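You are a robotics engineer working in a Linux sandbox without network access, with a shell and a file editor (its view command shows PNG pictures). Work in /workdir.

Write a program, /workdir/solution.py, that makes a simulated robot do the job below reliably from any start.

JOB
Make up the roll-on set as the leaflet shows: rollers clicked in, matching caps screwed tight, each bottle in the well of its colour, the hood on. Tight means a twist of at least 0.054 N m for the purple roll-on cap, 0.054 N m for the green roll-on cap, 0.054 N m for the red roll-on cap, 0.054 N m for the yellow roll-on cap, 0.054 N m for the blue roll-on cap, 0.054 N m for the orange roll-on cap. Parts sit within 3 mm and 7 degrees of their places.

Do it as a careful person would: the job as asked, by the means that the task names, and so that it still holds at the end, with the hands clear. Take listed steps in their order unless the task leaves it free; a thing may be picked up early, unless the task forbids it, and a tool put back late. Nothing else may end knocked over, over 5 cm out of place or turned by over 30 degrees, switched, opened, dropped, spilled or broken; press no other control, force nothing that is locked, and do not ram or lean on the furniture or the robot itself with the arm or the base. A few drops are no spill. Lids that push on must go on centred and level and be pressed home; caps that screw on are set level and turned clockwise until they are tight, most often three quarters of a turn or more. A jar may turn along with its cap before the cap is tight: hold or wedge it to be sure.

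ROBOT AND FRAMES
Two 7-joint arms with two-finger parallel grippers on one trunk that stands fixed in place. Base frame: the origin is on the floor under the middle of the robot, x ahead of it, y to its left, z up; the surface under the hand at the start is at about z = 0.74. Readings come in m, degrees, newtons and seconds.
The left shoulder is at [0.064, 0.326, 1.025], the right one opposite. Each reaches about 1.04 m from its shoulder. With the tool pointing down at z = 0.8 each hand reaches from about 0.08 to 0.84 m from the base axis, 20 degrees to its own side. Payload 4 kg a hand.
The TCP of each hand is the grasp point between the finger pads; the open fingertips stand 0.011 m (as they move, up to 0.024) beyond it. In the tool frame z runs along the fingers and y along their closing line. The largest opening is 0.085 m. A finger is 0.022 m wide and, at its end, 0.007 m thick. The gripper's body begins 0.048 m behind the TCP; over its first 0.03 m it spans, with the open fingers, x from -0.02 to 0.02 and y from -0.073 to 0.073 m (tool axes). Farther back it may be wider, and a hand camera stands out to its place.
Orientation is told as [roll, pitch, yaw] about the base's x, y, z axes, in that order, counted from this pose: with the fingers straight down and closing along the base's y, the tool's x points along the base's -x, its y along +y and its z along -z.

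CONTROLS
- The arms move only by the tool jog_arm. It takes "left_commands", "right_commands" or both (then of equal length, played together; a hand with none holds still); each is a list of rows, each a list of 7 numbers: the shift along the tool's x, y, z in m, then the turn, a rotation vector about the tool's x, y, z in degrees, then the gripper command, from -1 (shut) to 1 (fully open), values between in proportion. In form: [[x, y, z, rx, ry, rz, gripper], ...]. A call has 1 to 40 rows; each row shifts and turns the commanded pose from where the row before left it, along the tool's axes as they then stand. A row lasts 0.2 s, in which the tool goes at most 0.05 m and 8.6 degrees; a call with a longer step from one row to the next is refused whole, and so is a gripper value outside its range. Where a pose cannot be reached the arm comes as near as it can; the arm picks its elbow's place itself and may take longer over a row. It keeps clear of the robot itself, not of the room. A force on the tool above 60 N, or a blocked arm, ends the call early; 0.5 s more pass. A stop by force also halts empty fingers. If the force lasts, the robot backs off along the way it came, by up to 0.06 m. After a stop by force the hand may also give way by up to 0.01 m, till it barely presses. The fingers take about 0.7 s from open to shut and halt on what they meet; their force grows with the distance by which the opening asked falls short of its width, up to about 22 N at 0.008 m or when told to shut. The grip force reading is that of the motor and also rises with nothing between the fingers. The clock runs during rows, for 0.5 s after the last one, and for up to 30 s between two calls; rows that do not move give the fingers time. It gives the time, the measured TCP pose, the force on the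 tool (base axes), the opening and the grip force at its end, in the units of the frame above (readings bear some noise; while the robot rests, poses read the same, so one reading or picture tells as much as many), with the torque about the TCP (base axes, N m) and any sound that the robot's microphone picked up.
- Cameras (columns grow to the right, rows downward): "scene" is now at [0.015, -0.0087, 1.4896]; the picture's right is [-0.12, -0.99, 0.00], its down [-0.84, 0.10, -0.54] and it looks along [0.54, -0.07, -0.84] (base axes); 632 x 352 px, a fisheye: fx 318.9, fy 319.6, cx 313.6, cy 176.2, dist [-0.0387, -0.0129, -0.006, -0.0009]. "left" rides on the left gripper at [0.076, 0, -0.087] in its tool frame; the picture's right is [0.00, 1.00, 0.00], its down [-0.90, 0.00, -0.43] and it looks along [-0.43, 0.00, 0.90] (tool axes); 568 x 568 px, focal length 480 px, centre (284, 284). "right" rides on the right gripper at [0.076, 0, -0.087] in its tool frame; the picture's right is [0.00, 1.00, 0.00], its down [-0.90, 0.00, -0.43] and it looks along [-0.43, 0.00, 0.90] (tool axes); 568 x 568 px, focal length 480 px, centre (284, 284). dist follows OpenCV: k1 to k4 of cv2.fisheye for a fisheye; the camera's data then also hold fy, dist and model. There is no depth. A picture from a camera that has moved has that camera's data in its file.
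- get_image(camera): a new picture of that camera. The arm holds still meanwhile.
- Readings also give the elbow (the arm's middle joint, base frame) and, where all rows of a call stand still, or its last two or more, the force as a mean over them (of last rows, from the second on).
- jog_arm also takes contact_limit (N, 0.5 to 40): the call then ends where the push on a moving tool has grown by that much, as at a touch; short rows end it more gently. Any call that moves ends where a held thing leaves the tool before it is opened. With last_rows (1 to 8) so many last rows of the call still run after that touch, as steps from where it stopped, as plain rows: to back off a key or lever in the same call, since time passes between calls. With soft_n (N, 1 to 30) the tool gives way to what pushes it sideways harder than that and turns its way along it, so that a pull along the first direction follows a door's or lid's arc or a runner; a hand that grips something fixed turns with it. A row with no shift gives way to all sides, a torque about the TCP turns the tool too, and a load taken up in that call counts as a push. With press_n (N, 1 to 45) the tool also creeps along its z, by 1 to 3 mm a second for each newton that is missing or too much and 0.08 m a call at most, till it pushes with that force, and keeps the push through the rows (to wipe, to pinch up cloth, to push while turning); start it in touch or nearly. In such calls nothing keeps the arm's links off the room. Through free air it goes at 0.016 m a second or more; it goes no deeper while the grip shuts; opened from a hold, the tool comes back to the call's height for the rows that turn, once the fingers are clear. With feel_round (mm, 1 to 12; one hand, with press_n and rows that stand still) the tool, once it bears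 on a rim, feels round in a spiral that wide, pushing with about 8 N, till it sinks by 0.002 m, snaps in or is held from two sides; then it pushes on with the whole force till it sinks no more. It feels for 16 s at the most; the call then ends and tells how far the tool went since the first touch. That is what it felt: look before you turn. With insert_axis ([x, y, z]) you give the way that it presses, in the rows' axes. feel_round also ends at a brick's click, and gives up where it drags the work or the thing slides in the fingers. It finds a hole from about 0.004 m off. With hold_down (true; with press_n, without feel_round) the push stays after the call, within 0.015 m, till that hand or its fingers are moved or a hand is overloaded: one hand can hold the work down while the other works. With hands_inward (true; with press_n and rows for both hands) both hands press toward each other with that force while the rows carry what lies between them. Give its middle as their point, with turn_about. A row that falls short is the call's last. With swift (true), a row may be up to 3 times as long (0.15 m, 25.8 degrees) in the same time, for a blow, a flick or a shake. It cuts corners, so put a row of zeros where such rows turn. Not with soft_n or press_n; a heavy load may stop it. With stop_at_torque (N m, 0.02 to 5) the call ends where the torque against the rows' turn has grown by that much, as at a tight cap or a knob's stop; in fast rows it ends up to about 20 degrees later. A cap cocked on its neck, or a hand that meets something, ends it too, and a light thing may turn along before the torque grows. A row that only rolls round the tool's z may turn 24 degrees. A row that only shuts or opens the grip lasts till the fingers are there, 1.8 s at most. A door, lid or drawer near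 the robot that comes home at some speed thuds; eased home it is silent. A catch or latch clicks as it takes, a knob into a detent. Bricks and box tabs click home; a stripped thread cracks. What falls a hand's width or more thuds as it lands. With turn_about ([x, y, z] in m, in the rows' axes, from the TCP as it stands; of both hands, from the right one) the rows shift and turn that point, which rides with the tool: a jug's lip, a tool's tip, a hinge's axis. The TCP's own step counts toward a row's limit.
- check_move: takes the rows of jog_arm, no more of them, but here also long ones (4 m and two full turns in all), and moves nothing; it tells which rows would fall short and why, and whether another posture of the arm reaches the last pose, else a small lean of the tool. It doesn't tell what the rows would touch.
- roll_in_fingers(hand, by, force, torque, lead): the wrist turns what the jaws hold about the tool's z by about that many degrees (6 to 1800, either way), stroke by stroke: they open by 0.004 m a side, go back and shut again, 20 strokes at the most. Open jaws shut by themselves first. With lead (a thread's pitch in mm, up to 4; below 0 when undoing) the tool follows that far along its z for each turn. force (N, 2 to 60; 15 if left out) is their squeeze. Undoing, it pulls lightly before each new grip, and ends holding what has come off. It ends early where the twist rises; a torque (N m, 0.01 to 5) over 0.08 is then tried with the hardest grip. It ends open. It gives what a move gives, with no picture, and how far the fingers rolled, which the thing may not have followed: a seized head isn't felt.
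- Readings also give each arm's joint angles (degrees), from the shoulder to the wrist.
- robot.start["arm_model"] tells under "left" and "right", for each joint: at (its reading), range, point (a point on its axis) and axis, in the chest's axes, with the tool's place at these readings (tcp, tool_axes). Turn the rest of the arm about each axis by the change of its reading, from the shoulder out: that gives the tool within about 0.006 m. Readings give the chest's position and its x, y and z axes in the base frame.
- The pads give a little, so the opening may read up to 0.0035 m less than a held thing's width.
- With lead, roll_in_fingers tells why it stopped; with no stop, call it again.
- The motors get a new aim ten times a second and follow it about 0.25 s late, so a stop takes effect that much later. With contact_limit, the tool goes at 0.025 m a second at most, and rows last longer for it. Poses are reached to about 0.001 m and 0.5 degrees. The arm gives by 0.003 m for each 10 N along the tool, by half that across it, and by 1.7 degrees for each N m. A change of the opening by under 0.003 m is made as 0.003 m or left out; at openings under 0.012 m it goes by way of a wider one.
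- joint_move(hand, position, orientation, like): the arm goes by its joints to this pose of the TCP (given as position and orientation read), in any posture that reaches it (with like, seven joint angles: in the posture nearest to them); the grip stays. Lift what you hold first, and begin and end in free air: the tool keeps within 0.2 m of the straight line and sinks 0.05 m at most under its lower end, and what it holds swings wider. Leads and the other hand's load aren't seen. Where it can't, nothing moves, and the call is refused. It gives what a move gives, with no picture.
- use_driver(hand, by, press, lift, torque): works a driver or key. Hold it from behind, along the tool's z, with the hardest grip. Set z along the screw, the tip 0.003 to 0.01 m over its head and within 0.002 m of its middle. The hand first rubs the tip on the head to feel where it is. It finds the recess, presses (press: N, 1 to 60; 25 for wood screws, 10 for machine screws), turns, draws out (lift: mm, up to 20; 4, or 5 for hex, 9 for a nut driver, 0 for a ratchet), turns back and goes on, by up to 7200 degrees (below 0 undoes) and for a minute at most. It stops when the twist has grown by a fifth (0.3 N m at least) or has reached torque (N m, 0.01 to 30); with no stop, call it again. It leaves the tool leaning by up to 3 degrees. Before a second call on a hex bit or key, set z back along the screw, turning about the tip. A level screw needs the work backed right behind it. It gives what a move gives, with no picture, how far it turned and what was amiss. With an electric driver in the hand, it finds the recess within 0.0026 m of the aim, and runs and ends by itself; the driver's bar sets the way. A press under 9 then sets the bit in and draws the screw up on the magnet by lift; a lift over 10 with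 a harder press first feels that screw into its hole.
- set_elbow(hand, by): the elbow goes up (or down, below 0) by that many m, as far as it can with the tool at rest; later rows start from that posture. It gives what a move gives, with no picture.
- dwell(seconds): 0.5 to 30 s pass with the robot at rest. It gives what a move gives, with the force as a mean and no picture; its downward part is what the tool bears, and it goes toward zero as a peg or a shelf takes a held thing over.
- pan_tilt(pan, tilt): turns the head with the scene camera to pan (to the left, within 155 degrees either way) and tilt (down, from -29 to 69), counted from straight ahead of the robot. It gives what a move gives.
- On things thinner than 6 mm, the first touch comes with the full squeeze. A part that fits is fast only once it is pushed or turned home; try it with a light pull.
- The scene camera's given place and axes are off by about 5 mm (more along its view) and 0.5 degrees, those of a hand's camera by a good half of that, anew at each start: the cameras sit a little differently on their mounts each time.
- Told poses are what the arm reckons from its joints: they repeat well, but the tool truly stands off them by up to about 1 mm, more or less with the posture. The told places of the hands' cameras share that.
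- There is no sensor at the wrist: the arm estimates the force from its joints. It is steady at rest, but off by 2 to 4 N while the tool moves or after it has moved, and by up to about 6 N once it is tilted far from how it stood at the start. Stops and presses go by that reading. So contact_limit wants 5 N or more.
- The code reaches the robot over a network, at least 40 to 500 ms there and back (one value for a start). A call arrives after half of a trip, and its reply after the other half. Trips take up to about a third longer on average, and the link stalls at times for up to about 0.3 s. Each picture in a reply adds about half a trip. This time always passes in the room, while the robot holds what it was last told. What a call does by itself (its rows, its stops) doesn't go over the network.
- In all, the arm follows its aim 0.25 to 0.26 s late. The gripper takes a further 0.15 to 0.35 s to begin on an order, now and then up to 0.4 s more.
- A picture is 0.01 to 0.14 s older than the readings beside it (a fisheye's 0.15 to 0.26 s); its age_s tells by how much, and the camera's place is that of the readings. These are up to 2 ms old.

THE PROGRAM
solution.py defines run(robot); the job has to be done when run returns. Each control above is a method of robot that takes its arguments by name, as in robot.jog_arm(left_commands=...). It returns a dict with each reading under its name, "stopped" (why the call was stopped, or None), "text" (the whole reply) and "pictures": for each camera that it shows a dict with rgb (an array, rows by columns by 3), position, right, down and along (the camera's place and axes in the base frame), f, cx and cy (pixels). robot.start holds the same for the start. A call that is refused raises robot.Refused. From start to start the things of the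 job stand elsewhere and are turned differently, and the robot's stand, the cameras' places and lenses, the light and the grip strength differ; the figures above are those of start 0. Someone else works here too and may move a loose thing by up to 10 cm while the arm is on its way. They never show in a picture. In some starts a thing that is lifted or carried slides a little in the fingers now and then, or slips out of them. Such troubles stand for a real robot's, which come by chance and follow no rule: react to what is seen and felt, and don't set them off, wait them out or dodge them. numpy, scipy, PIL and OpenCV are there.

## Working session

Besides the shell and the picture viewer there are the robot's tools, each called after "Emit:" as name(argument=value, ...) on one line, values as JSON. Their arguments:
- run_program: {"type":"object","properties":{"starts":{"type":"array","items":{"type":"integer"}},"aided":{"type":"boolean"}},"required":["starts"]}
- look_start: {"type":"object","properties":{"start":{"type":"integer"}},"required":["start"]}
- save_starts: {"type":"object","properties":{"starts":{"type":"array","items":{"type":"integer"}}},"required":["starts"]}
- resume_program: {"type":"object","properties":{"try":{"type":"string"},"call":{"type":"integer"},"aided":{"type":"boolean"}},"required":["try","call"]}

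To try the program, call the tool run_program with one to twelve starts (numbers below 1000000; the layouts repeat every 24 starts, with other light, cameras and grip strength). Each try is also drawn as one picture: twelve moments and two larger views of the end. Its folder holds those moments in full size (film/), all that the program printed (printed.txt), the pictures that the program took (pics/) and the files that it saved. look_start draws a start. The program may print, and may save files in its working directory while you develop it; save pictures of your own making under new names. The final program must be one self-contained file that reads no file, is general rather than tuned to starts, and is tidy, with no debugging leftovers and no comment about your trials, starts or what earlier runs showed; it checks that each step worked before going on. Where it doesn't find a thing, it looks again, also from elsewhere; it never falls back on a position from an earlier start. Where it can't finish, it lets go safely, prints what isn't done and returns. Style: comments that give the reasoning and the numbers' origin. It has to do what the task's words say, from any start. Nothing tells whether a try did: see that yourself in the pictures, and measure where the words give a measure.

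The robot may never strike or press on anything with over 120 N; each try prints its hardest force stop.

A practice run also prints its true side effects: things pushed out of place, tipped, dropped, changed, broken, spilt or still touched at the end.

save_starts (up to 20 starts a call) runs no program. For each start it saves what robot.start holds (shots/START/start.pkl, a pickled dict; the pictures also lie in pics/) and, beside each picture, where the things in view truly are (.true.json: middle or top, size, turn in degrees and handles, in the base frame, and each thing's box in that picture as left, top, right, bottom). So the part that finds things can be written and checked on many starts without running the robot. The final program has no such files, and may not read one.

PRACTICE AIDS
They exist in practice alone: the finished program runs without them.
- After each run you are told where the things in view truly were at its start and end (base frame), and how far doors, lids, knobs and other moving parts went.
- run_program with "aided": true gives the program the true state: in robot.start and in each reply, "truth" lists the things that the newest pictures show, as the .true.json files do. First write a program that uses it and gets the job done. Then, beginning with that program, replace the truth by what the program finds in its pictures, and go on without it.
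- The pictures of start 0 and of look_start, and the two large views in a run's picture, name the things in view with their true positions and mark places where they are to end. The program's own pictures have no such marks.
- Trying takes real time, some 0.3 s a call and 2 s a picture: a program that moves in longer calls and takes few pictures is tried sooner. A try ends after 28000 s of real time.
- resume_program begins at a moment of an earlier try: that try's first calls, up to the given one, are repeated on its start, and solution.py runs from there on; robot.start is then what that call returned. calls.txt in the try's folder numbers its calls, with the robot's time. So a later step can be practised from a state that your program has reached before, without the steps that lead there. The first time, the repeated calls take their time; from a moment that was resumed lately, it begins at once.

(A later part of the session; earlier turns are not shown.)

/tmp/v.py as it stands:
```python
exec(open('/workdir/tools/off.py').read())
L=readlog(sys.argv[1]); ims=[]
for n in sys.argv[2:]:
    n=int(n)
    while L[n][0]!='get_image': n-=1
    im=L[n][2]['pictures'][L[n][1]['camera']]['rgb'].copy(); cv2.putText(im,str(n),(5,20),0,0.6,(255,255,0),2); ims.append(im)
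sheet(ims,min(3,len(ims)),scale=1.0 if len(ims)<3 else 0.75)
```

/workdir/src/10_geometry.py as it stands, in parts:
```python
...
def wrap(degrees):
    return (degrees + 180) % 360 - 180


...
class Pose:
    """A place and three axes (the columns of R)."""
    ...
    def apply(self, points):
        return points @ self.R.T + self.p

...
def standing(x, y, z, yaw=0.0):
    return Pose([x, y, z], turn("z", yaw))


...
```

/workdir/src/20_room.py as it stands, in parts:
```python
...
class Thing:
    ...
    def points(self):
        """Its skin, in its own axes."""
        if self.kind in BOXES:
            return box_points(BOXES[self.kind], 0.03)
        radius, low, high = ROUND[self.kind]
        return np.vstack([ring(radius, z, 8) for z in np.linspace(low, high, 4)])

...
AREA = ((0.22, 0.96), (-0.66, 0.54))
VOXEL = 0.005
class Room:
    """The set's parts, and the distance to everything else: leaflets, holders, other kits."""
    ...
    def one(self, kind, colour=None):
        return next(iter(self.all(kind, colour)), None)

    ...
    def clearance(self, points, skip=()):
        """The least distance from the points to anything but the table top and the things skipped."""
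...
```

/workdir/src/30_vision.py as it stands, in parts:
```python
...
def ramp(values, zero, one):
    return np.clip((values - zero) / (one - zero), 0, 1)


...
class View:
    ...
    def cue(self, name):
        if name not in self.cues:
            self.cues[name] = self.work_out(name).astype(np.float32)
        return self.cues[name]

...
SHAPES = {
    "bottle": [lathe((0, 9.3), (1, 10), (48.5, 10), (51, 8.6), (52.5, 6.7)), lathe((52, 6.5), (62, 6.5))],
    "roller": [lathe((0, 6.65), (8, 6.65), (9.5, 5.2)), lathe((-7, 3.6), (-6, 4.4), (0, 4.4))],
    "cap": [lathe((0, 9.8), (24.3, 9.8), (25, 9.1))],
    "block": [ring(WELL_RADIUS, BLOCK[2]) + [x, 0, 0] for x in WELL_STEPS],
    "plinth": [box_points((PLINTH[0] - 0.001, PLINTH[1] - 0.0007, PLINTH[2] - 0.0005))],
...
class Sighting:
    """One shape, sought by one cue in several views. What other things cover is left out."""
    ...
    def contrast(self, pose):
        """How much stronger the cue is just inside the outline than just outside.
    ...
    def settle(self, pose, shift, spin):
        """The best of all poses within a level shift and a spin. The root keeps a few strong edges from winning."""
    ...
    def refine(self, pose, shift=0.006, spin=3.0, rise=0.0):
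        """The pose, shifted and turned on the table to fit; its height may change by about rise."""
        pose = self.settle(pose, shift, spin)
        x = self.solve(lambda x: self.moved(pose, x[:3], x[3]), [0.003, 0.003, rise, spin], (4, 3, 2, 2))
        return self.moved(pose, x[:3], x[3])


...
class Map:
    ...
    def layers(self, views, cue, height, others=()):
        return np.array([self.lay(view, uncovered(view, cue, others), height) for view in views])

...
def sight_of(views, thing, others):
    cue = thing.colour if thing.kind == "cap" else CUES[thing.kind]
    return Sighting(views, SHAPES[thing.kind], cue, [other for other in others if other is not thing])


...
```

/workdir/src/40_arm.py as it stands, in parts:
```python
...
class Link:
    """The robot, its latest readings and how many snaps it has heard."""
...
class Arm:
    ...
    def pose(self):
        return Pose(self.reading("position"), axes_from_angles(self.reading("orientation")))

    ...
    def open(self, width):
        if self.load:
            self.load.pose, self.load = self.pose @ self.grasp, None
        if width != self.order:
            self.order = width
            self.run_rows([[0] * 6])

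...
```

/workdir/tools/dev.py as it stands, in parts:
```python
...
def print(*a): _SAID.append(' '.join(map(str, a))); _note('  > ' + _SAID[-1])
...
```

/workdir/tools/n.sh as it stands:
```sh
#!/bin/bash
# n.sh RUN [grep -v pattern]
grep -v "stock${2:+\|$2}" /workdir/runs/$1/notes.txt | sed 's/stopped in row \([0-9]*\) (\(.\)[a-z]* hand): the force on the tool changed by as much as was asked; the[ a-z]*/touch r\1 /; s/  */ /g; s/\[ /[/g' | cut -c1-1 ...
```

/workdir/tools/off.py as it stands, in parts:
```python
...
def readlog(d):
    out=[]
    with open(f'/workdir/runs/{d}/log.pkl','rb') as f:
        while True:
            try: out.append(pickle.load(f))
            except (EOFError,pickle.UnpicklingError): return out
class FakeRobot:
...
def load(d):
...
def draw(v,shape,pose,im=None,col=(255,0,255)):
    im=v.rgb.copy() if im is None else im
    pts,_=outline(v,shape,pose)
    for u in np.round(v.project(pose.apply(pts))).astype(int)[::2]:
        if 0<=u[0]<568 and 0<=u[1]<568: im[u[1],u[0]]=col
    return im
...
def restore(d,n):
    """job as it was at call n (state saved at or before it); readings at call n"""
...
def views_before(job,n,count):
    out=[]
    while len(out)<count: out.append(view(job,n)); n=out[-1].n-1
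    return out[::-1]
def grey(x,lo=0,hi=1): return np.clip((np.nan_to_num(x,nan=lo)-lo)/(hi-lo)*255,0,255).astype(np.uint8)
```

View /tmp/m.png

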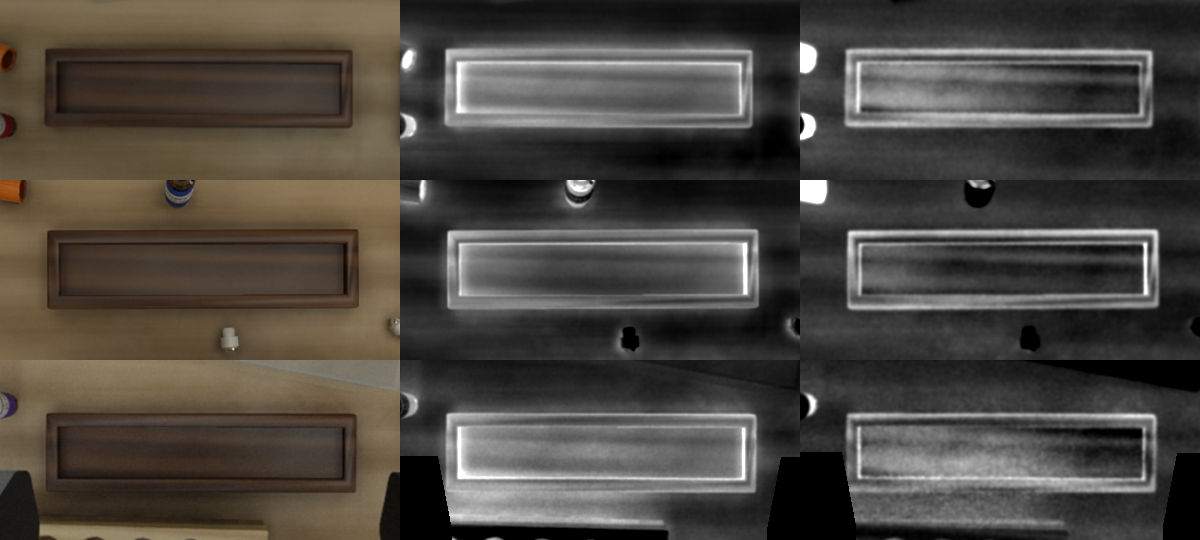

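```bash
cd /workdir; cat > /tmp/pl2.py <<'E'
exec(open('/tmp/pl1.py').read().split("for d,tag,V,p,job in sets:")[0])
def mk(v,a,b,w):
    green=cv2.GaussianBlur((v.tone-v.camera.wood)[...,1],(0,0),0.8)
    return (w*ramp(v.cue('dark'),0.0,a)+(1-w)*ramp(-green,0.0,b)).astype(np.float32)
for a,b,w in ((5,0.1,1.0),(0.45,0.08,0.5),(0.6,0.12,0.5),(0.45,0.1,0.0),(0.45,0.1,1.0)):
    print('cue',a,b,w); 
    for d,tag,V,p,job in sets:
        for v in V: v.cues['x']=mk(v,a,b,w)*(5 if a==5 else 1)
        sg=Sighting(V,SHAPES['plinth'],'x',[t for t in job.room.things if t.kind!='plinth' and not t.fitted])
        out=[]
        for dx in (-0.008,0,0.008):
            f=sg.refine(sg.settle(p@standing(dx,0.002,0,1),0.01,4.0),0.004,1.5); out.append('%5.1f %5.1f %4.1f c%.2f'%(*(1000*(f.p-p.p)[:2]),wrap(f.yaw-p.yaw),sg.contrast(f)))
        if len({o[:11] for o in out})>1 or 1: print('  ',d[4:],tag[:2],' | '.join(out) if np.ptp([float(o.split()[1]) for o in out])>0.5 else out[1])
E
OMP_NUM_THREADS=1 python /tmp/pl2.py
```

```text
cue 5 0.1 1.0
   start5 cl   0.4  -0.5  0.1 c0.26
   start10 cl  -0.5  -0.3  0.1 c0.28
   start2 cl   0.8   8.1  0.1 c0.26 |   0.8  -1.5  0.1 c0.32 |   0.8  -1.5  0.1 c0.32
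   start9 cl   0.0   1.1  0.4 c0.28
   start5 cl  -0.3  -1.5  0.1 c0.27
   start10 cl  -1.0  -0.6  0.0 c0.31
   start5 su   0.5  -0.1  0.1 c0.35
   start10 su  -0.8  -0.2 -0.1 c0.37
   start2 su  -0.1  -0.6 -0.1 c0.40
   start9 su  -0.2   0.7  0.4 c0.37
   start0 su   0.1  -1.2 -0.7 c0.53
   start6 su  -0.2   0.3 -0.1 c0.38
cue 0.45 0.08 0.5
   start5 cl   0.5  -0.5  0.2 c0.54
   start10 cl  -0.4  -0.7  0.2 c0.53
   start2 cl   1.0  -1.0  0.2 c0.56
   start9 cl   0.2   1.0  1.0 c0.40
   start5 cl  -0.2  -1.5  0.2 c0.56
   start10 cl  -1.0  -0.8  0.1 c0.56
   start5 su   0.8   0.0  0.2 c0.53
   start10 su  -0.6  -0.1  0.1 c0.64
   start2 su  -0.2  -0.6  0.0 c0.55
   start9 su  -0.0   0.7  0.7 c0.47
   start0 su   0.2  -1.2 -0.7 c0.71
   start6 su   0.0   0.3 -0.1 c0.62
cue 0.6 0.12 0.5
   start5 cl   0.5  -0.6  0.1 c0.57
   start10 cl  -0.5  -0.6  0.2 c0.57
   start2 cl   0.9  -1.2  0.2 c0.57
   start9 cl   0.1   1.2  0.5 c0.44
   start5 cl  -0.2  -1.6  0.1 c0.58
   start10 cl  -1.0  -0.9  0.1 c0.60
   start5 su   0.7  -0.1  0.2 c0.59
   start10 su  -0.7  -0.1  0.1 c0.65
   start2 su  -0.2  -0.6 -0.0 c0.60
   start9 su  -0.1   0.6  0.6 c0.55
   start0 su   0.2  -1.2 -0.7 c0.74
   start6 su  -0.1   0.3 -0.1 c0.65
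cue 0.45 0.1 0.0
   start5 cl   0.5  -0.5  0.2 c0.74
   start10 cl  -0.5  -0.7  0.2 c0.71
   start2 cl   1.0  -1.2  0.2 c0.68
   start9 cl   0.1   1.1  0.6 c0.46
   start5 cl  -0.2  -1.5  0.2 c0.76
   start10 cl  -1.1  -1.0  0.2 c0.70
   start5 su   0.7   0.4  0.3 c0.74
   start10 su  -0.7  -0.1  0.1 c0.83
   start2 su   0.0  -0.5  0.1 c0.69
   start9 su  -0.1   0.7  0.7 c0.60
   start0 su   0.2  -1.2 -0.7 c0.87
   start6 su   0.0   0.3 -0.1 c0.78
cue 0.45 0.1 1.0
   start5 cl   0.5  -0.5  0.1 c0.38
   start10 cl  -0.4  -0.4  0.1 c0.41
   start2 cl   0.9  -0.6  0.2 c0.43
   start9 cl   0.5   7.9  0.6 c0.39 |   1.0   0.4  0.6 c0.41 |   1.0   0.4  0.6 c0.41
   start5 cl  -0.2  -1.6  0.1 c0.39
   start10 cl  -1.0  -0.4  0.1 c0.48
   start5 su   0.8  -0.1  0.2 c0.36
   start10 su  -0.5  -0.1  0.0 c0.48
   start2 su  -0.4  -0.7 -0.0 c0.46
   start9 su  -0.0   0.5  0.5 c0.41
   start0 su   0.2  -1.2 -0.7 c0.55
   start6 su  -0.0   0.3 -0.1 c0.46
```

```bash
cd /workdir; tools/n.sh 020_start2 | sed -n '/fit roller/,$p' | head -48; echo; tools/n.sh 020_start9 | sed -n '/fit roller/,$p' | head -50
```

```text
fit roller purple (call 414, t=845, real 960, cpu 207)
 plan roller (0.699,-0.391) right (0, -12, 0) cost 0.2
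 locate [421] roller contrast 0.59 err [0. 0. 0.3] tilt 90
 inhand [429] w=0.0124 c0 0.11 c 0.12 shift [0. -0. 0.] spin 2.0 | err [-0.7 0.5 -0.7] tilt 90
 align [440] moved [0.8 0.7] yaw -0.00 contrast 0.77 err [-0.4 -0.1 -0. ] tilt 0
 inhand [442] w=0.0124 c0 0.25 c 0.25 shift [-2.8 -0. 3.4] spin 2.5 | err [0.5 -0.7 0.6] tilt 1
 [446 jog_arm] touch r8 =0.8340 F=[-2.2, -2.2, 2.7] 
 lowered [446] [0.7 0.5 2. ]
press roller purple (call 448, t=908, real 1013, cpu 209)
 [456 jog_arm] touch r20 ['heard: snap'] z=0.8417 F=[-3.9, -1.8, 4.1] 
fit roller green (call 458, t=924, real 1026, cpu 209)
 plan roller (0.531,-0.152) right (0, -12, 0) cost 0.2
 locate [466] roller contrast 0.56 err [-0.5 -0.3 1. ] tilt 90
 inhand [474] w=0.0124 c0 0.12 c 0.13 shift [-3.3 -0. 3.3] spin 6.5 | err [0.2 -0.6 -0.1] tilt 90
 align [485] moved [0.4 0.3] yaw -0.00 contrast 0.69 err [0.1 -0.9 -0. ] tilt 0
 inhand [487] w=0.0124 c0 0.06 c 0.35 shift [-0.1 -0. 1.4] spin 8.8 | err [-1.3 -0.7 0.4] tilt 0
 [491 jog_arm] touch r6 =0.8404 F=[-1.8, -1.0, 2.1] 
 [492 jog_arm] touch r7 =0.8352 F=[-0.7, -0.7, 2.8] 
 lowered [492] [0.6 -0.1 1.6]
press roller green (call 494, t=985, real 1072, cpu 212)
 [502 jog_arm] touch r20 ['heard: snap'] z=0.8415 F=[-2.6, -2.6, 3.1] 
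fit roller red (call 504, t=1002, real 1085, cpu 212)
 plan roller (0.508,-0.099) right (0, -12, 0) cost 0.2
 locate [513] roller contrast 0.48 err [-0.4 0.2 0.3] tilt 90
 inhand [521] w=0.0128 c0 0.13 c 0.13 shift [-4. -0. 3.9] spin 8.3 | err [-0.4 0.2 0.3] tilt 90
 align [530] moved [0.5 -0.6] yaw -0.00 contrast 0.69 err [0.7 -0.5 -0. ] tilt 0
 inhand [532] w=0.0128 c0 0.21 c 0.29 shift [-2.5 -0. 3.1] spin 1.2 | err [0.6 -0.1 0.6] tilt 1
 lowered [536] [0.6 0.4 1.2]
press roller red (call 538, t=1062, real 1130, cpu 215)
 [546 jog_arm] touch r19 ['heard: snap'] z=0.8416 F=[-2.2, -2.2, 2.9] 
fit roller yellow (call 548, t=1078, real 1142, cpu 215)
 plan roller (0.789,-0.251) right (0, -12, 0) cost 4.9
 locate [556] roller contrast 0.54 err [-1. -0.4 1.1] tilt 90
 inhand [564] w=0.0124 c0 0.08 c 0.12 shift [-2.8 -0. 3.2] spin 8.2 | err [-0.9 0.1 0.1] tilt 90
 !! [568] joint_move was refused: it found no way there; nothing moved
survey (call 581, t=1156, real 1190, cpu 217)
fit roller yellow (call 629, t=1221, real 1259, cpu 244)
 plan roller (0.790,-0.251) right (0, -12, 0) cost 5.5
 !! [631] joint_move was refused: it found no way there; nothing moved
survey (call 634, t=1260, real 1278, cpu 245)
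fit roller yellow (call 681, t=1321, real 1350, cpu 273)
 plan roller (0.593,-0.135) right (0, -12, 0) cost 1.7
 locate [687] roller contrast 0.54 err [-0.6 -0.3 0.4] tilt 90
 inhand [695] w=0.0128 c0 0.11 c 0.13 shift [-0.1 -0. 0. ] spin 5.3 | err [-0.9 0.4 -0.6] tilt 90
 align [704] moved [-0. 0.6] yaw 0.00 contrast 0.82 err [-0.3 -0.4 -0. ] tilt 0
 inhand [706] w=0.0128 c0 0.16 c 0.20 shift [-3.5 -0. 4.2] spin 2.1 | err [0.2 0.4 -0. ] tilt 1
 [710 jog_arm] touch r8 =0.8350 F=[-1.9, -0.9, 2.8] 
 lowered [710] [0.9 0.1 1.6]

fit roller purple (call 415, t=809, real 852, cpu 203)
put_aside roller <<run_path>.Plan object at 0x7f4f2cf903c0> (call 415, t=809, real 855, cpu 206)
 plan roller (0.751,-0.315) right (180, 0, 0) cost 1.1
 locate [424] roller contrast 0.75 err [-0.9 -0.1 1. ] tilt 90
 inhand [432] w=0.0129 c0 0.31 c 0.20 shift [-0.9 -0. 1.6] spin -2.7 | err [-1.1 0.3 0. ] tilt 90
fit roller purple (call 440, t=860, real 887, cpu 207)
 plan roller (0.520,-0.238) right (0, -12, 0) cost 0.1
 locate [447] roller contrast 0.45 err [-0.5 0.9 -0.4] tilt 90
 inhand [455] w=0.0129 c0 0.13 c 0.13 shift [-2.7 -0. 3.6] spin -2.0 | err [0.3 0.8 -0.3] tilt 90
 align [464] moved [1.6 -0.4] yaw 0.00 contrast 0.58 err [-0.3 -0.1 -0. ] tilt 0
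 inhand [466] w=0.0129 c0 0.52 c 0.51 shift [-0.3 -0. 0.3] spin 4.0 | err [0.5 -0.3 1.1] tilt 0
 [470 jog_arm] touch r9 =0.8349 F=[-0.7, 0.1, 2.5] 
 lowered [470] [0.7 -0.2 2.2]
press roller purple (call 472, t=912, real 932, cpu 209)
 [480 jog_arm] touch r17 ['heard: snap'] z=0.8422 F=[-1.3, 0.9, 3.8] 
fit roller green (call 482, t=927, real 947, cpu 209)
 plan roller (0.709,-0.278) right (0, -20, 0) cost 0.6
 locate [490] roller contrast 0.59 err [-0.9 0.5 1. ] tilt 90
 inhand [498] w=0.0123 c0 0.11 c 0.12 shift [-2.8 -0. 4. ] spin 1.7 | err [-0.8 0.6 1. ] tilt 90
 align [509] moved [0.1 -0.1] yaw 0.00 contrast 0.61 err [-0.1 0.8 -0. ] tilt 0
 inhand [511] w=0.0123 c0 0.10 c 0.11 shift [-1.8 -0. 2.9] spin -0.0 | err [0.1 0.4 1. ] tilt 1
 [515 jog_arm] touch r8 =0.8315 F=[0.5, 0.6, 0.3] 
 lowered [515] [0.4 0.3 3.2]
press roller green (call 517, t=983, real 999, cpu 212)
 [525 jog_arm] touch r16 ['heard: snap'] z=0.8422 F=[-0.2, 0.4, 3.4] 
fit roller red (call 527, t=998, real 1010, cpu 212)
 plan roller (0.753,-0.222) right (0, -12, 0) cost 7.7
 locate [536] roller contrast 0.70 err [-0.6 -0.3 1.7] tilt 90
 inhand [544] w=0.0123 c0 0.12 c 0.33 shift [-5.6 -0. 5. ] spin 18.3 | err [-0.4 -0.8 0.6] tilt 90
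 align [553] moved [0. -0.1] yaw 0.00 contrast 0.82 err [0. -0.3 -0. ] tilt 0
 inhand [555] w=0.0123 c0 0.49 c 0.52 shift [-0.9 -0. 0.8] spin 6.0 | err [-0.5 0.6 2. ] tilt 1
 [559 jog_arm] touch r7 =0.8355 F=[0.0, 0.1, 1.4] 
 lowered [559] [0.6 0.4 2.8]
press roller red (call 561, t=1056, real 1055, cpu 215)
 [569 jog_arm] touch r16 ['heard: snap'] z=0.8418 F=[-0.6, 0.3, 3.5] 
fit roller yellow (call 571, t=1071, real 1065, cpu 215)
put_aside hood (call 571, t=1071, real 1069, cpu 219)
 plan hood (0.407,-0.252) left (0, 0, 0) cost 0.0
 !! [571] no clear way for the right hand
 !! [573] no clear way for the right hand
survey (call 573, t=1081, real 1078, cpu 222)
 !! [573] no clear way for the right hand
 !! [575] no clear way for the right hand
survey (call 575, t=1085, real 1080, cpu 222)
 !! [575] no clear way for the right hand
 !! [577] no clear way for the right hand
survey (call 577, t=1088, real 1082, cpu 223)
 !! [577] no clear way for the right hand
 !! [579] no clear way for the right hand
survey (call 579, t=1091, real 1083, cpu 223)
```

```bash
cd /workdir; ls shots | head -40 | tr '\n' ' '; python - <<'E'
import json,glob,collections
C=collections.Counter()
for d in sorted(glob.glob('shots/*')):
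    seen={}
    for f in glob.glob(d+'/**/*.true.json',recursive=True):
        T=json.load(open(f)); T=T['things'] if isinstance(T,dict) else T
        for t in T: seen[(t['name'],tuple(t['centre']))]=t
    for (n,c),t in seen.items():
        k='cap' if 'roll-on cap' in n else 'insert' if 'insert' in n else 'bottle' if 'roll-on bottle' in n else None
        if k: C[(k,round((t.get('tilt') or 0)/10)*10,c[2])]+=1
print(sorted(C.items()))
E
```

```text
0 1 10 11 2 3 4 5 6 7 8 9 [(('bottle', 0, 0.771), 72), (('cap', 90, 0.75), 18), (('insert', 90, 0.746), 61), (('insert', 90, 0.747), 5)]
```

```bash
cd /workdir; cat > /tmp/c1.py <<'E'
exec(open('/workdir/tools/off.py').read())
def show(d,a,b):
    L=readlog(d); link=Link(FakeRobot(L[0][2])); room=Room(); arms={n:Arm(link,room,n) for n in ('left','right')}
    for i,(n,k,r) in enumerate(L[:b+1]):
        if isinstance(r,str): continue
        if i>=a and n=='jog_arm':
            h='left' if 'left_commands' in k else 'right'; p=arms[h].pose; goal=p
            for row in k[h+'_commands']: goal=goal@Pose(row[:3],Rotation.from_rotvec(row[3:6],degrees=True).as_matrix())
            link.readings=r; q=arms[h].pose
            print(i,len(k[h+'_commands']),'goal',goal.p,'err mm',np.round(1000*(q.p-goal.p),1),'ang',np.round(Rotation.from_matrix(q.R@goal.R.T).as_rotvec(degrees=True),1),k.get('contact_limit',''),'stop' if r['stopped'] else '')
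        if 'left_position' in r: link.readings=r
if __name__=='__main__':
    for i in range(1,len(sys.argv),3): show(sys.argv[i],int(sys.argv[i+1]),int(sys.argv[i+2])); print()
E
python /tmp/c1.py 020_start2 422 429 020_start2 441 447 020_start2 486 492 020_start9 465 470 020_start9 554 559
```

```text
422 3 goal [ 0.6781 -0.3784  0.8259] err mm [ 0.  -0.4 -0.5] ang [-0.  -0.1  0.4]  
423 2 goal [ 0.6835 -0.3814  0.7966] err mm [ 0.1 -0.8  0.5] ang [-0.  -0.1 -0.1]  
424 6 goal [ 0.6879 -0.3838  0.7731] err mm [-0.2 -0.3 -0.7] ang [-0.  -0.1 -0.1] 8 
425 2 goal [ 0.6883 -0.384   0.7712] err mm [0.5 0.2 0.6] ang [-0.1  0.4 -0.1]  
426 2 goal [ 0.6886 -0.3842  0.7692] err mm [-1.   0.  -0.1] ang [ 0.4 -0.  -0.1]  
427 2 goal [ 0.689  -0.3844  0.7673] err mm [ 1.2 -0.1 -0.5] ang [-0.  -0.1 -0.1]  
428 1 goal [ 0.6902 -0.3845  0.7668] err mm [-0.1  0.1  0. ] ang [0. 0. 0.]  

441 4 goal [0.6561 0.0458 0.851 ] err mm [-0.1  0.5  0.2] ang [-0.2  0.2 -0. ]  
443 2 goal [0.6561 0.0458 0.846 ] err mm [-0.2 -0.3 -0.8] ang [-0.2  0.2 -0. ]  
444 2 goal [0.6561 0.0458 0.844 ] err mm [-0.1  0.2 -0.5] ang [ 0.4 -0.2  0. ]  
445 2 goal [0.6561 0.0458 0.842 ] err mm [-0.   0.2  1.1] ang [-0.1  0.2 -0. ]  
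446 9 goal [0.6561 0.0458 0.828 ] err mm [0.7 0.5 6. ] ang [-0.  -0.4 -0.1] 6 stop
447 1 goal [0.6568 0.0463 0.834 ] err mm [-0.1 -0.8  0.2] ang [-0.   0.3  0. ]  

486 4 goal [0.6563 0.0111 0.8526] err mm [0.6 0.1 0.9] ang [ 0.2 -0.1 -0. ]  
488 2 goal [0.6563 0.0111 0.8476] err mm [-1.3  0.  -1.2] ang [ 0.2 -0.1 -0.1]  
489 2 goal [0.6563 0.0111 0.8456] err mm [0.3 0.4 0.6] ang [0.1 0.4 0.4]  
490 2 goal [0.6563 0.0111 0.8436] err mm [ 0.3 -0.6  0.4] ang [-0.3 -0.2 -0.1]  
491 9 goal [0.6563 0.0111 0.8296] err mm [ 0.1  0.  10.8] ang [-0.3 -0.5 -0.2] 6 stop
492 7 goal [0.6563 0.0111 0.8296] err mm [ 0.6 -0.1  5.6] ang [ 0.3 -0.2  0.3] 6 stop

465 4 goal [ 0.6007 -0.0734  0.8517] err mm [ 0.8 -0.2  0.7] ang [0.1 0.1 0. ]  
467 2 goal [ 0.6007 -0.0734  0.8467] err mm [-0.5  0.2 -0.6] ang [0.1 0.1 0. ]  
468 2 goal [ 0.6007 -0.0734  0.8447] err mm [-0.2 -0.1 -0. ] ang [-0.  -0.3  0.1]  
469 2 goal [ 0.6007 -0.0734  0.8427] err mm [-0.3  0.1  0.6] ang [-0.3  0.3  0.1]  
470 9 goal [ 0.6007 -0.0734  0.8287] err mm [ 0.7 -0.2  6.2] ang [ 0.3 -0.5  0. ] 6 stop

554 4 goal [ 0.6067 -0.1365  0.8517] err mm [ 0.6  0.8 -0.4] ang [0.  0.3 0.2]  
556 2 goal [ 0.6067 -0.1365  0.8467] err mm [-0.4 -0.1  0.2] ang [-0.1 -0.2  0.2]  
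557 2 goal [ 0.6067 -0.1365  0.8447] err mm [-0.6  0.  -0.3] ang [ 0.   0.2 -0.2]  
558 2 goal [ 0.6067 -0.1365  0.8427] err mm [ 0.5 -0.2  0.4] ang [-0.1  0.1 -0.2]  
559 9 goal [ 0.6067 -0.1365  0.8287] err mm [0.6 0.4 6.8] ang [ 0.  -0.4  0.2] 6 stop
```

```bash
cd /workdir; tools/n.sh 020_start10 | sed -n '/fit roller/,$p' | head -40
```

```text
fit roller purple (call 641, t=1177, real 1274, cpu 305)
 plan roller (0.530,-0.443) right (0, -5, 0) cost 1.1
 locate [648] roller contrast 0.56 err [-0.8 -0.1 0.8] tilt 90
 inhand [656] w=0.0128 c0 0.12 c 0.13 shift [-2.1 -0. 1.9] spin -3.0 | err [-0.6 -0.2 -0.2] tilt 90
 align [667] moved [-0.4 0.1] yaw 0.00 contrast 0.74 err [-1.2 0.4 -0. ] tilt 0
 inhand [669] w=0.0125 c0 0.05 c 0.18 shift [-1.3 -0. 2.6] spin 5.5 | err [-2.8 1. 1. ] tilt 1
 [673 jog_arm] touch r7 =0.8352 F=[0.7, 3.2, -0.3] 
 lowered [673] [0.4 0.3 2.2]
press roller purple (call 675, t=1228, real 1312, cpu 307)
 [683 jog_arm] touch r19 ['heard: snap'] z=0.8416 F=[1.9, 2.8, 0.5] 
fit roller green (call 685, t=1243, real 1323, cpu 308)
put_aside roller <<run_path>.Plan object at 0x7fdb88570980> (call 685, t=1243, real 1326, cpu 311)
 plan roller (0.705,-0.262) right (180, 12, -5) cost 3.5
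 locate [696] roller contrast 0.65 err [-0.7 -0.1 1.1] tilt 90
 inhand [704] w=0.0125 c0 0.28 c 0.29 shift [-0.9 -0. 1.7] spin 7.1 | err [-0.8 0.6 1. ] tilt 90
fit roller green (call 714, t=1291, real 1356, cpu 312)
 plan roller (0.523,0.120) right (0, -12, 0) cost 0.2
 locate [721] roller contrast 0.48 err [0.1 -0.1 1.1] tilt 90
 inhand [729] w=0.0125 c0 0.11 c 0.14 shift [0. -0. 0.6] spin -0.1 | err [1. -0.6 0.2] tilt 90
 align [738] moved [0.4 1. ] yaw 0.00 contrast 0.69 err [-0.5 1.4 -0. ] tilt 0
 inhand [740] w=0.0125 c0 0.17 c 0.24 shift [0.5 0. -0.6] spin 8.9 | err [-2.3 0.1 1.2] tilt 1
 [744 jog_arm] touch r7 =0.8346 F=[1.3, 2.7, -0.5] 
 lowered [744] [0.5 0.1 2.2]
press roller green (call 746, t=1344, real 1394, cpu 314)
 [754 jog_arm] touch r17 ['heard: snap'] z=0.8415 F=[1.8, 2.0, 0.2] 
fit roller red (call 756, t=1359, real 1404, cpu 314)
 plan roller (0.570,-0.111) right (0, -12, 0) cost 0.2
 locate [764] roller contrast 0.57 err [-1.5 0. 0.8] tilt 90
 inhand [772] w=0.0125 c0 0.09 c 0.12 shift [-2.9 -0. 3.2] spin 8.5 | err [-1.7 -0.1 0.8] tilt 90
 align [783] moved [0.4 -0.6] yaw 0.00 contrast 0.68 err [-0.8 0.7 -0. ] tilt 0
 inhand [785] w=0.0125 c0 0.18 c 0.24 shift [-2.9 -0. 4.1] spin 3.7 | err [-1.9 0.6 0.7] tilt 2
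 [789 jog_arm] touch r9 =0.8344 F=[1.0, 2.6, -0.7] 
 lowered [789] [1. 0.4 1.9]
press roller red (call 791, t=1412, real 1445, cpu 317)
 [799 jog_arm] touch r18 ['heard: snap'] z=0.8416 F=[1.1, 2.6, 0.1] 
fit roller yellow (call 801, t=1427, real 1455, cpu 317)
 plan roller (0.401,-0.104) right (0, -12, 0) cost 0.2
 locate [809] roller contrast 0.57 err [-2. -0.6 1. ] tilt 90
 inhand [817] w=0.0128 c0 0.14 c 0.14 shift [-3.2 -0. 3.3] spin 5.3 | err [-1.8 -0.3 0.1] tilt 90
 align [825] moved [0.9 0. ] yaw 0.00 contrast 0.82 err [-0.6 0.8 -0. ] tilt 0
```

```bash
cd /workdir; tools/n.sh 020_start10 | sed -n '/align \[825/,$p' | head -14; python /tmp/v.py 020_start10 817 827; python /tmp/c1.py 020_start10 826 834
```

```text
 align [825] moved [0.9 0. ] yaw 0.00 contrast 0.82 err [-0.6 0.8 -0. ] tilt 0
 inhand [827] w=0.0128 c0 0.25 c 0.29 shift [-0.7 -0. 0.6] spin 4.5 | err [-0.4 1.1 0. ] tilt 1
 [831 jog_arm] touch r9 =0.8348 F=[-0.4, 1.3, -0.9] 
 lowered [831] [0.5 0.3 1.6]
press roller yellow (call 833, t=1479, real 1494, cpu 319)
 [841 jog_arm] touch r18 ['heard: snap'] z=0.8416 F=[1.5, 2.0, 0.0] 
fit roller blue (call 843, t=1493, real 1505, cpu 320)
 plan roller (0.668,-0.443) right (0, -12, 0) cost 0.2
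 locate [852] roller contrast 0.55 err [-0.9 0.3 0.6] tilt 90
 inhand [860] w=0.0128 c0 0.10 c 0.13 shift [0. -0. 0.7] spin 0.0 | err [-0.7 0.2 -0.4] tilt 90
 align [869] moved [-0.9 -0.1] yaw 0.00 contrast 0.69 err [-1.2 0.7 -0. ] tilt 0
 inhand [871] w=0.0128 c0 0.20 c 0.24 shift [-1.3 -0. 1.9] spin -0.0 | err [-0.9 0.3 0.4] tilt 1
 [875 jog_arm] touch r9 =0.8339 F=[-0.4, 2.1, -1.4] 
 lowered [875] [0.5 -0.3 1.2]
826 4 goal [ 0.6045 -0.1074  0.8522] err mm [0.2 0.3 0.5] ang [ 0.2 -0.  -0.1]  
828 2 goal [ 0.6045 -0.1074  0.8472] err mm [-0.4  0.5 -0.1] ang [ 0.2 -0.  -0.1]  
829 2 goal [ 0.6045 -0.1074  0.8452] err mm [ 0.2 -0.9 -0.6] ang [-0.3  0.1  0.4]  
830 2 goal [ 0.6045 -0.1074  0.8432] err mm [-0.6  1.1  0.2] ang [ 0.2 -0.  -0.1]  
831 9 goal [ 0.6045 -0.1074  0.8292] err mm [0.5 0.3 5.6] ang [-0.1 -0.5 -0.2] 6 stop
832 1 goal [ 0.605  -0.1071  0.8348] err mm [-0.1  0.   0. ] ang [0.  0.1 0.1]  
833 6 goal [ 0.5559 -0.1074  0.8449] err mm [ 0.7 -0.5  0.5] ang [ 0.  -0.1 -0. ]  
834 3 goal [ 0.5566 -0.1079  0.88  ] err mm [ 0.2  0.4 -0.2] ang [-0.   0.1  0. ]  
```

View /tmp/m.png

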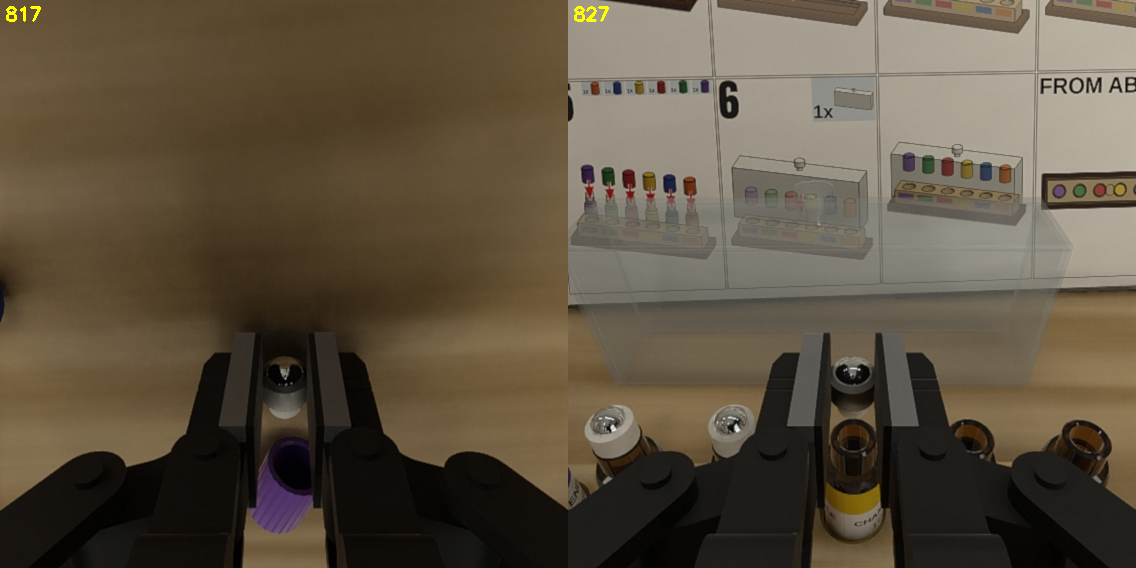

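```bash
cd /workdir; tools/n.sh 020_start10 | sed -n '/lowered \[875/,$p' | head -12; grep -l "slipped" runs/020*/notes.txt; tools/n.sh 020_start5 | grep -B12 -m1 "slipped"
```

```text
 lowered [875] [0.5 -0.3 1.2]
press roller blue (call 877, t=1545, real 1543, cpu 321)
 [885 jog_arm] touch r16 ['heard: snap'] z=0.8416 F=[0.5, 2.5, -1.0] 
fit roller orange (call 887, t=1559, real 1553, cpu 321)
 !! [887] no hand can bring the roller to its place
 !! [889] no clear way for the right hand
survey (call 889, t=1565, real 1560, cpu 324)
 !! [889] no clear way for the right hand
survey (call 897, t=1584, real 1570, cpu 324)
fit roller orange (call 944, t=1637, real 1632, cpu 345)
 !! [944] no hand can bring the roller to its place
survey (call 946, t=1664, real 1646, cpu 347)
runs/020_start2/notes.txt
```

```bash
cd /workdir; tools/n.sh 020_start2 | grep -B10 -A3 -m1 "slipped"; 
```

```text
 [763 jog_arm] touch r18 ['heard: snap'] z=0.8414 F=[-2.1, -1.7, 4.0] 
fit roller orange (call 765, t=1493, real 1466, cpu 278)
 plan roller (0.790,-0.251) right (0, -12, 0) cost 4.2
 locate [773] roller contrast 0.55 err [-1.3 0.5 1.5] tilt 90
 inhand [781] w=0.0124 c0 0.01 c 0.12 shift [-1.4 -0. 2. ] spin 10.1 | err [-1.4 -0.8 1.5] tilt 90
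 align [792] moved [-0.8 1.3] yaw 0.00 contrast 0.75 err [0.1 0.1 -0. ] tilt 0
 inhand [794] w=0.0124 c0 0.17 c 0.21 shift [-0.8 -0. 1.2] spin -7.2 | err [-1.5 0. 1.3] tilt 0
 [798 jog_arm] touch r5 =0.8401 F=[-1.3, -1.5, 4.1] 
 [799 jog_arm] touch r4 =0.8401 F=[-0.7, -2.0, 2.3] 
 [802 jog_arm] stopped in row 2 (right hand): the held thing left the tool; the commanded pose is now the z=0.8444 F=[-0.2, 0.1, 0.8] 
 !! [802] the roller slipped out of the fingers
survey (call 810, t=1574, real 1523, cpu 280)
fit roller orange (call 859, t=1644, real 1589, cpu 300)
 !! [859] no hand can bring the roller to its place
```

```bash
cd /workdir; cat > /tmp/d1.py <<'E'
exec(open('/workdir/tools/off.py').read())
job=restore('020_start5',385); room=job.room
th=room.one('bottle','purple'); print(th.pose.p,th.pose.R[:,2])
print([ (str(t),np.round(t.middle,3)) for t in room.things if np.linalg.norm(t.middle-th.middle)<0.12])
print('clear',room.clearance(th.pose.apply(th.points()),[th]))
H=(room.foreign<=0).sum(2)*VOXEL
im=np.dstack([grey(H,0,0.15)]*3)
for t in room.things:
    for p in t.pose.apply(t.points()): im[int((p[0]-AREA[0][0])/VOXEL),int((p[1]-AREA[1][0])/VOXEL)]=(255,0,0) if t is th else (0,200,0)
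im=cv2.resize(im[::-1,::-1],None,fx=3,fy=3,interpolation=0)
job=restore('020_start10',480); V=views_before(job,480,2); th=job.room.one('bottle','blue'); print(th.pose.p,[t for v in V for t in v.truth if 'blue' in t['name'] and 'bottle' in t['name']][:1])
sg=sight_of(V,th,job.room.things); f=sg.refine(th.pose,0.006,0,0.0006); print(f.p,sg.contrast(f),sg.contrast(th.pose))
ims=[cv2.resize(draw(v,SHAPES['bottle'],th.pose),(444,444)) for v in V[:1]]+[cv2.resize(np.dstack([grey(sg.layers[0][1])]*3),(444,444))]
cv2.imwrite('/tmp/m.png',np.hstack([im[:444]]+ims)[:,:,::-1])
E
OMP_NUM_THREADS=1 python /tmp/d1.py
```

```text
[0.5699 0.3814 0.802 ] [ 0. -0. -1.]
[('green cap', array([0.611, 0.406, 0.75 ])), ('purple bottle', array([0.57 , 0.381, 0.771])), ('orange bottle', array([0.622, 0.279, 0.771]))]
clear 0.02483170546234706
[ 0.6831 -0.0716  0.74  ] [{'name': 'blue juniper roll-on bottle', 'centre': [0.684, -0.072, 0.771], 'size': [0.02, 0.02, 0.062], 'yaw': -7.0, 'tilt': 0, 'foot_top_z': [0.74, 0.802]}]
[ 0.6828 -0.0714  0.7405] 0.1505752589403971 0.13041395901702632
```

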